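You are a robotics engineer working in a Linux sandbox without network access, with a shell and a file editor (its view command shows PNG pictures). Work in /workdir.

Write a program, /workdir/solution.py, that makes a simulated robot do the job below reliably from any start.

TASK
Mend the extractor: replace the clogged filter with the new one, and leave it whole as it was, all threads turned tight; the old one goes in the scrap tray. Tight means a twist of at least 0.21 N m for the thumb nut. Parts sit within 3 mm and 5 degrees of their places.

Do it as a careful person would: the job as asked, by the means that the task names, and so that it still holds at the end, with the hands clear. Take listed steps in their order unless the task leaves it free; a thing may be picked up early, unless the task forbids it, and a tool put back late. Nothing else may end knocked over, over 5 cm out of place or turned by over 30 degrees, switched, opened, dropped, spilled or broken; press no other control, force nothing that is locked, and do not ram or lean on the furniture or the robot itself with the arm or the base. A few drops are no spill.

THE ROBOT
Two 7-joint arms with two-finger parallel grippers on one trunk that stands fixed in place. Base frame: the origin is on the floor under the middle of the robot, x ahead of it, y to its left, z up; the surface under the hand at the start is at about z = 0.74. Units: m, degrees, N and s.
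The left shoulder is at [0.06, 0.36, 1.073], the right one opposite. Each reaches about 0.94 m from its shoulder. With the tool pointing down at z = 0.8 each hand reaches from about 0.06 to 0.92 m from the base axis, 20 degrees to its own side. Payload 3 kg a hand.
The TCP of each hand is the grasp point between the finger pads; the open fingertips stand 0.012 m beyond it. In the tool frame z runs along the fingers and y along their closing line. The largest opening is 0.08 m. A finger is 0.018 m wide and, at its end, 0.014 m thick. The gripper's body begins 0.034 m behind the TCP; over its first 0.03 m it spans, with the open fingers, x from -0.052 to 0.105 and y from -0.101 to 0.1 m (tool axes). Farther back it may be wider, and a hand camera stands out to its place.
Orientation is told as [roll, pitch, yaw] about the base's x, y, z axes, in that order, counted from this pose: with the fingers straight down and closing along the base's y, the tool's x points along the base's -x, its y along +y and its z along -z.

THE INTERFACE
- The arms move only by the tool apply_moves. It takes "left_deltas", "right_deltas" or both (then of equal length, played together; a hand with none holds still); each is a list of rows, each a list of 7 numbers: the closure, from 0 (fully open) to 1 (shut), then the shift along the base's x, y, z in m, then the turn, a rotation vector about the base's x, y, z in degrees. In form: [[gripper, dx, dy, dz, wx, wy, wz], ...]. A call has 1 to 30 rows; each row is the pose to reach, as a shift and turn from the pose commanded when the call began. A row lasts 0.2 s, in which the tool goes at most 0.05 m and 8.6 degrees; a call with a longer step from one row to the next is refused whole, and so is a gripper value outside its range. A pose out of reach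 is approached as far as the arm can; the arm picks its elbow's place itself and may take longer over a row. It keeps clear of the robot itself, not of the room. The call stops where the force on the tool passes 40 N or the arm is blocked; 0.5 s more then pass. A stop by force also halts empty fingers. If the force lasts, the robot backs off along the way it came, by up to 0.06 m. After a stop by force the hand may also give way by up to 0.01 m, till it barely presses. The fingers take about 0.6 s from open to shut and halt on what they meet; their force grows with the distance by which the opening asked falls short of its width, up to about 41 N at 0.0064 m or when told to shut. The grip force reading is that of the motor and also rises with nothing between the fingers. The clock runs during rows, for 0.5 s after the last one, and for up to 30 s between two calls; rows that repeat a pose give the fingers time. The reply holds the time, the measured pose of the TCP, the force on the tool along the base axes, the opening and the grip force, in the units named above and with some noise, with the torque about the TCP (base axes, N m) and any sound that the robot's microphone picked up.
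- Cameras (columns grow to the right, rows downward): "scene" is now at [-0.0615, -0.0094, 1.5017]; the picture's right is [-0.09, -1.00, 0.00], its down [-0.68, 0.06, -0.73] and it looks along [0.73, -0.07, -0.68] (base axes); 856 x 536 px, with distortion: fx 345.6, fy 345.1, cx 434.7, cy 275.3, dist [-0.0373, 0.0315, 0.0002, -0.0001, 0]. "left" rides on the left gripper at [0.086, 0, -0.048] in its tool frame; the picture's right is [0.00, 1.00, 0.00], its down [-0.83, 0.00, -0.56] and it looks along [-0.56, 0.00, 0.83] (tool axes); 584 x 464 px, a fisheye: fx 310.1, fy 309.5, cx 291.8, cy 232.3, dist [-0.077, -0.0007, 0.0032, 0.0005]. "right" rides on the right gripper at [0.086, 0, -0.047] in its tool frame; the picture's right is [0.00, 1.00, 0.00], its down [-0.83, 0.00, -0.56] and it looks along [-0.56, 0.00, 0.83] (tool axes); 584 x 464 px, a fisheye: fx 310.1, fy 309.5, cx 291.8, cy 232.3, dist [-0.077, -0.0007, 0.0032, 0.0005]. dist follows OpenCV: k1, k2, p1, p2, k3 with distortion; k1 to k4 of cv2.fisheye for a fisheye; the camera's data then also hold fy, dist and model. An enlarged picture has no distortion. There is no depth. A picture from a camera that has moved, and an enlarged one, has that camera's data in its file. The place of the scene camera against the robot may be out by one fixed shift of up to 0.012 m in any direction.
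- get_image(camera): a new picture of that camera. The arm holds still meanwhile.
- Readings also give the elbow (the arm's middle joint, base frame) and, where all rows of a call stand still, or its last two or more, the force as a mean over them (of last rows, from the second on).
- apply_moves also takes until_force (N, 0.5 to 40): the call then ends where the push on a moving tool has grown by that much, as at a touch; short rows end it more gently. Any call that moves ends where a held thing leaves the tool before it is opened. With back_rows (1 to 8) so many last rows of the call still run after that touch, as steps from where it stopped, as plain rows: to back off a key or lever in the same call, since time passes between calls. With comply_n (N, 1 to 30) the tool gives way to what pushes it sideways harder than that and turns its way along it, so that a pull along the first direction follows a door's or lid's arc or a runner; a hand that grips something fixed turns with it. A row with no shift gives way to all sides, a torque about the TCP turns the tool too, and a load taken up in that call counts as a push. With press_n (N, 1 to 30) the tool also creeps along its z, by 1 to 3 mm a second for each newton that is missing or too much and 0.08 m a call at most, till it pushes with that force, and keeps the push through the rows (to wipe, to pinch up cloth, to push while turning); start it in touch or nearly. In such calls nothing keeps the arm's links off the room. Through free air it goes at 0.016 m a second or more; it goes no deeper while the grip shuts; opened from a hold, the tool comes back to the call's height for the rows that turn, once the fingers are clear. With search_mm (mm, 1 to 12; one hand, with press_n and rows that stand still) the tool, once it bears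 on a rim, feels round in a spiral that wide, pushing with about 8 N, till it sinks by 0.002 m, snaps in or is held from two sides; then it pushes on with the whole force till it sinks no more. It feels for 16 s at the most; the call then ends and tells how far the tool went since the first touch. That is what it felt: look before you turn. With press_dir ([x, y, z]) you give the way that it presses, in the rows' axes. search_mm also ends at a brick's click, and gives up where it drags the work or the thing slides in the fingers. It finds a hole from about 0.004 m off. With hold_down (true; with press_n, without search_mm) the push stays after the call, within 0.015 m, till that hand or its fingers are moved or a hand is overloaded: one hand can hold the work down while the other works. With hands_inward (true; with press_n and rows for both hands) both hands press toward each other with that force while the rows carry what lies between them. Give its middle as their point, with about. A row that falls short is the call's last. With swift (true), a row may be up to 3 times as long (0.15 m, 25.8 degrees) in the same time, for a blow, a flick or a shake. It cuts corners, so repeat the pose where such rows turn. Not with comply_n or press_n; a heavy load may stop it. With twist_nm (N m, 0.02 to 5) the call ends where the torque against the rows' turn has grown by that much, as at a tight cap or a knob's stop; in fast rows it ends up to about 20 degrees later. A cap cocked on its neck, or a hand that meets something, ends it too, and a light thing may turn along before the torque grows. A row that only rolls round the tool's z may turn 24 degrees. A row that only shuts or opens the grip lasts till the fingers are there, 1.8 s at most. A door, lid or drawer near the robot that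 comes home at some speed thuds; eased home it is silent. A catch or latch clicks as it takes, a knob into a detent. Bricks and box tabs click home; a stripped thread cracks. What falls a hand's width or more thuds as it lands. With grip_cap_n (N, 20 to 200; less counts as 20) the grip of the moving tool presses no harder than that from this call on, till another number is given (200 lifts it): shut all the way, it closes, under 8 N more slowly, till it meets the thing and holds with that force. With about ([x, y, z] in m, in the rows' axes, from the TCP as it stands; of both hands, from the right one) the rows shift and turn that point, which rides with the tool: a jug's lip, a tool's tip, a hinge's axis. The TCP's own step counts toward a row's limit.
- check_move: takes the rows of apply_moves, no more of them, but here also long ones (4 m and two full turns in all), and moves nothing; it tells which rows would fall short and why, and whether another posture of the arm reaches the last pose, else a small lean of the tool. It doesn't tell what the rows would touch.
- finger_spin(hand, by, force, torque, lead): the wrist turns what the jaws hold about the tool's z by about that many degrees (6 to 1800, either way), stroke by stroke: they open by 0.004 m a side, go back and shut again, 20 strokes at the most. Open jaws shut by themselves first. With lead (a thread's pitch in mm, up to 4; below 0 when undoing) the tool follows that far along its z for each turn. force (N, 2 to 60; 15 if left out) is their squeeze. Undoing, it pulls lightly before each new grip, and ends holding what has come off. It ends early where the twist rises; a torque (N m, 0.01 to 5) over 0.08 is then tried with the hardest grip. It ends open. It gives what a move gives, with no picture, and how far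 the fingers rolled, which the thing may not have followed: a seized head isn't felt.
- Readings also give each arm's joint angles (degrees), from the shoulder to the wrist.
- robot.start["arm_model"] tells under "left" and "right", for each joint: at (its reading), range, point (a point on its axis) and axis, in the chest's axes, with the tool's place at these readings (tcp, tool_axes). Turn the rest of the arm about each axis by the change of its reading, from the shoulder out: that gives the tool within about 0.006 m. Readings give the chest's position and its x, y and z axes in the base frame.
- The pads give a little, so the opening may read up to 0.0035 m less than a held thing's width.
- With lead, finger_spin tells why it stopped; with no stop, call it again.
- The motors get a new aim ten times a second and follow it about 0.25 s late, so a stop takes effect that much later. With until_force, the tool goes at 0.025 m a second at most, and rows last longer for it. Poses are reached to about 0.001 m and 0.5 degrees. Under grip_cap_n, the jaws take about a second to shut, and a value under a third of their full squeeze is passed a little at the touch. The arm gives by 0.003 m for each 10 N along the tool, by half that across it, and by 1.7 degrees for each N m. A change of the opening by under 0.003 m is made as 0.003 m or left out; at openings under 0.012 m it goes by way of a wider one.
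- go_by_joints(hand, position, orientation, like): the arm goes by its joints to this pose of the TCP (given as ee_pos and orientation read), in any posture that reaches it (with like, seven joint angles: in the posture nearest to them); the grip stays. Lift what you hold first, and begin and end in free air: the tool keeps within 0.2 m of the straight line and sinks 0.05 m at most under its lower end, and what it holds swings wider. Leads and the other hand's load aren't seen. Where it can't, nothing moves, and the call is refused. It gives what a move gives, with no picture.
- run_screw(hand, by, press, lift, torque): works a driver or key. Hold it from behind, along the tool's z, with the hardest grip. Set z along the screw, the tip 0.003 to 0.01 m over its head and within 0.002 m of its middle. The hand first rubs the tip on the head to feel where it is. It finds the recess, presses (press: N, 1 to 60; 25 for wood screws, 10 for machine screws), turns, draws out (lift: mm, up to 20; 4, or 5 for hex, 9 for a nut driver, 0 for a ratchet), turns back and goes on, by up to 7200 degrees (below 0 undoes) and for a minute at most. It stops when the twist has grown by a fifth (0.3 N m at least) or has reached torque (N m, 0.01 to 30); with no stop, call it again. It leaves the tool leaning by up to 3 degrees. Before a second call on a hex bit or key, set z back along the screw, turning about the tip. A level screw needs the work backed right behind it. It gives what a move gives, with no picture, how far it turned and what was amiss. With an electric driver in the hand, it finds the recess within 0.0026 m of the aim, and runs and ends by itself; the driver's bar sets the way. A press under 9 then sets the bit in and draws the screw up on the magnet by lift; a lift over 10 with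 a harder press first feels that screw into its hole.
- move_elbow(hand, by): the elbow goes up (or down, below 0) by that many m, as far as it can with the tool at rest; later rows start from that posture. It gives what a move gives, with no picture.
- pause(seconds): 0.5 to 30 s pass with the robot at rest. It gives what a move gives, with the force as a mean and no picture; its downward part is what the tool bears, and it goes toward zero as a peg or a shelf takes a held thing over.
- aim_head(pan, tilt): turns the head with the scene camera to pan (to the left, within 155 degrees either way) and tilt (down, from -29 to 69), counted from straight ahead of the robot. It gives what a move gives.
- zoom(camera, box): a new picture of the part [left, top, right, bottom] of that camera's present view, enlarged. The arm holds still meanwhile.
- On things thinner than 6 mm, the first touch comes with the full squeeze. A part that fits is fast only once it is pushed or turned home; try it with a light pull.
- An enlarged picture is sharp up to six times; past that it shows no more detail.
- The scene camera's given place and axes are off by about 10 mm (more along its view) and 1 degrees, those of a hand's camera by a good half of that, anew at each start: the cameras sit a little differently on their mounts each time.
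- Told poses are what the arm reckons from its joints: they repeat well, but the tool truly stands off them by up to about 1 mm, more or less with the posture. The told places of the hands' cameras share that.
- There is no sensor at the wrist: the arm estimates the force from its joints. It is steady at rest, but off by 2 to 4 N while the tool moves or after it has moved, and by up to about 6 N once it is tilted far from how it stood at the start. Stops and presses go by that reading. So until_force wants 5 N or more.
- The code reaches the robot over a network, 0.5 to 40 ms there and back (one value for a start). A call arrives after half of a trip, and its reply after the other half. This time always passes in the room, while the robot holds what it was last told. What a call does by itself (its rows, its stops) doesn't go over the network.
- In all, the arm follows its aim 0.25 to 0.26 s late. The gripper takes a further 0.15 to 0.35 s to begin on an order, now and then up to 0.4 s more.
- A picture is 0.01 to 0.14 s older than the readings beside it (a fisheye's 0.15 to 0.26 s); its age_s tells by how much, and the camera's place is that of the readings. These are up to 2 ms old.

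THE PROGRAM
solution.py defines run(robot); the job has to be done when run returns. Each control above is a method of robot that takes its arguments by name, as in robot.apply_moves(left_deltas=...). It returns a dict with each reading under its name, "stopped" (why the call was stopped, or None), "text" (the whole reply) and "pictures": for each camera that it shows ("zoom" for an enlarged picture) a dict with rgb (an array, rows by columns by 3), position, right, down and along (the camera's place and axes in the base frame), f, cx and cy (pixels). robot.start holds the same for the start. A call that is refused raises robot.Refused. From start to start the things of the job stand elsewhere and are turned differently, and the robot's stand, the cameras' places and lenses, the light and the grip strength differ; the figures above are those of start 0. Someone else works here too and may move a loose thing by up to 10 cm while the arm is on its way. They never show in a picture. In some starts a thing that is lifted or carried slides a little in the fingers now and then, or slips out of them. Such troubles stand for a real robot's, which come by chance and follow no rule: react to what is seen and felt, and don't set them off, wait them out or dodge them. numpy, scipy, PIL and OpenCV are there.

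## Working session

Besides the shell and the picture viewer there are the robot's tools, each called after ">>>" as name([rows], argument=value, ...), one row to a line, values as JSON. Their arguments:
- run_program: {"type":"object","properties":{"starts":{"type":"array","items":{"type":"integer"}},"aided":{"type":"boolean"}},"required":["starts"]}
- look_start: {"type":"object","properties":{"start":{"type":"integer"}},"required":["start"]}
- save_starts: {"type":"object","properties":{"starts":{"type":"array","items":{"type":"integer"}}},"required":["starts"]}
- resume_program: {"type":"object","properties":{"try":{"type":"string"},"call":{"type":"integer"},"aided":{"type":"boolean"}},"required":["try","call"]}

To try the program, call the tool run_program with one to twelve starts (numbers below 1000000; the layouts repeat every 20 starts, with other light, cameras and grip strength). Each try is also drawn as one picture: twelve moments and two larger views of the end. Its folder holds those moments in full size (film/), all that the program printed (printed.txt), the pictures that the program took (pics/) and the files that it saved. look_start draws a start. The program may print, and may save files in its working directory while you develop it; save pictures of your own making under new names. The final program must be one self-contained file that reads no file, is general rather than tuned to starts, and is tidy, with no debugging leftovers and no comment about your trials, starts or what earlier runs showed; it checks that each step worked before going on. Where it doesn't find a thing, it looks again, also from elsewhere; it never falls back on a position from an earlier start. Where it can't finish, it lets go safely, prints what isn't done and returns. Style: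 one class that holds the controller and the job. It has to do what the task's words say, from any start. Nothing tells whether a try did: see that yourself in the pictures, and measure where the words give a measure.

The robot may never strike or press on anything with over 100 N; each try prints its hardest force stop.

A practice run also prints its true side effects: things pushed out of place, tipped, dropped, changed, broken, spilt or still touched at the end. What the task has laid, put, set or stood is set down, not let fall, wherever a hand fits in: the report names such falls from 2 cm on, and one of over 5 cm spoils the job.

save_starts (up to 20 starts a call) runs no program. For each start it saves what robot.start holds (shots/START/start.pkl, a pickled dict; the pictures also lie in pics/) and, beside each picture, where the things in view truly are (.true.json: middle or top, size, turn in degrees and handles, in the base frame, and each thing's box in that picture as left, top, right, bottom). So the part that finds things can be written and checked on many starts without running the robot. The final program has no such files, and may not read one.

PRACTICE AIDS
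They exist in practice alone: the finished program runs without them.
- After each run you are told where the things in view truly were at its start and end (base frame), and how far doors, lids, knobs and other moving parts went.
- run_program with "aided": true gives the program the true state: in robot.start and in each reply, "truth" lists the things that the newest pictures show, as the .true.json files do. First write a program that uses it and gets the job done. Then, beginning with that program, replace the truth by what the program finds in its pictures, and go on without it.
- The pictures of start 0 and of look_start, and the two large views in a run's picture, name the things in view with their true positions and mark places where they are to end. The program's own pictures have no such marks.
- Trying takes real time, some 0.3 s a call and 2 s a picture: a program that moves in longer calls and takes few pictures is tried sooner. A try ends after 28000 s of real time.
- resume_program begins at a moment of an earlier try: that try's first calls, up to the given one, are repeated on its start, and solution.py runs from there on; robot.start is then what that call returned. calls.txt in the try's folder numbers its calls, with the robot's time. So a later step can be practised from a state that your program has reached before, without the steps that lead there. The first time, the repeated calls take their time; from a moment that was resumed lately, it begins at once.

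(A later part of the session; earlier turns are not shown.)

View /tmp/s2.png

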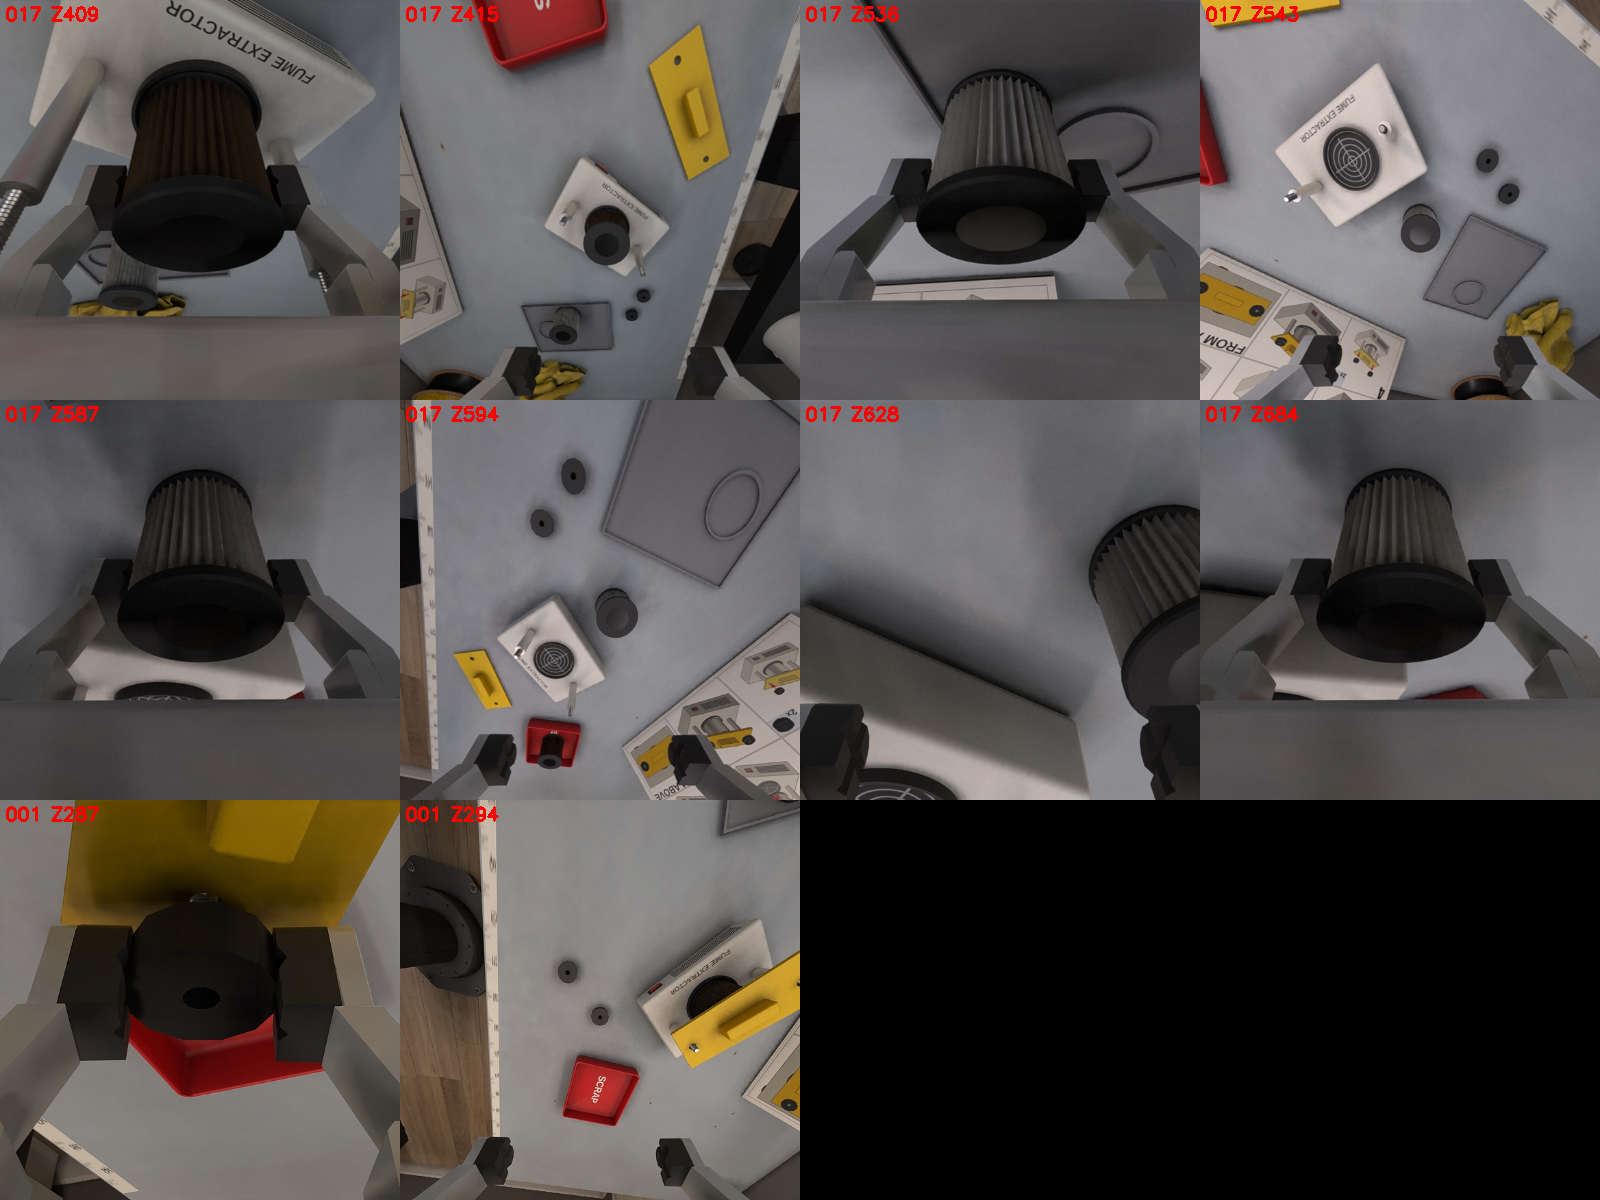

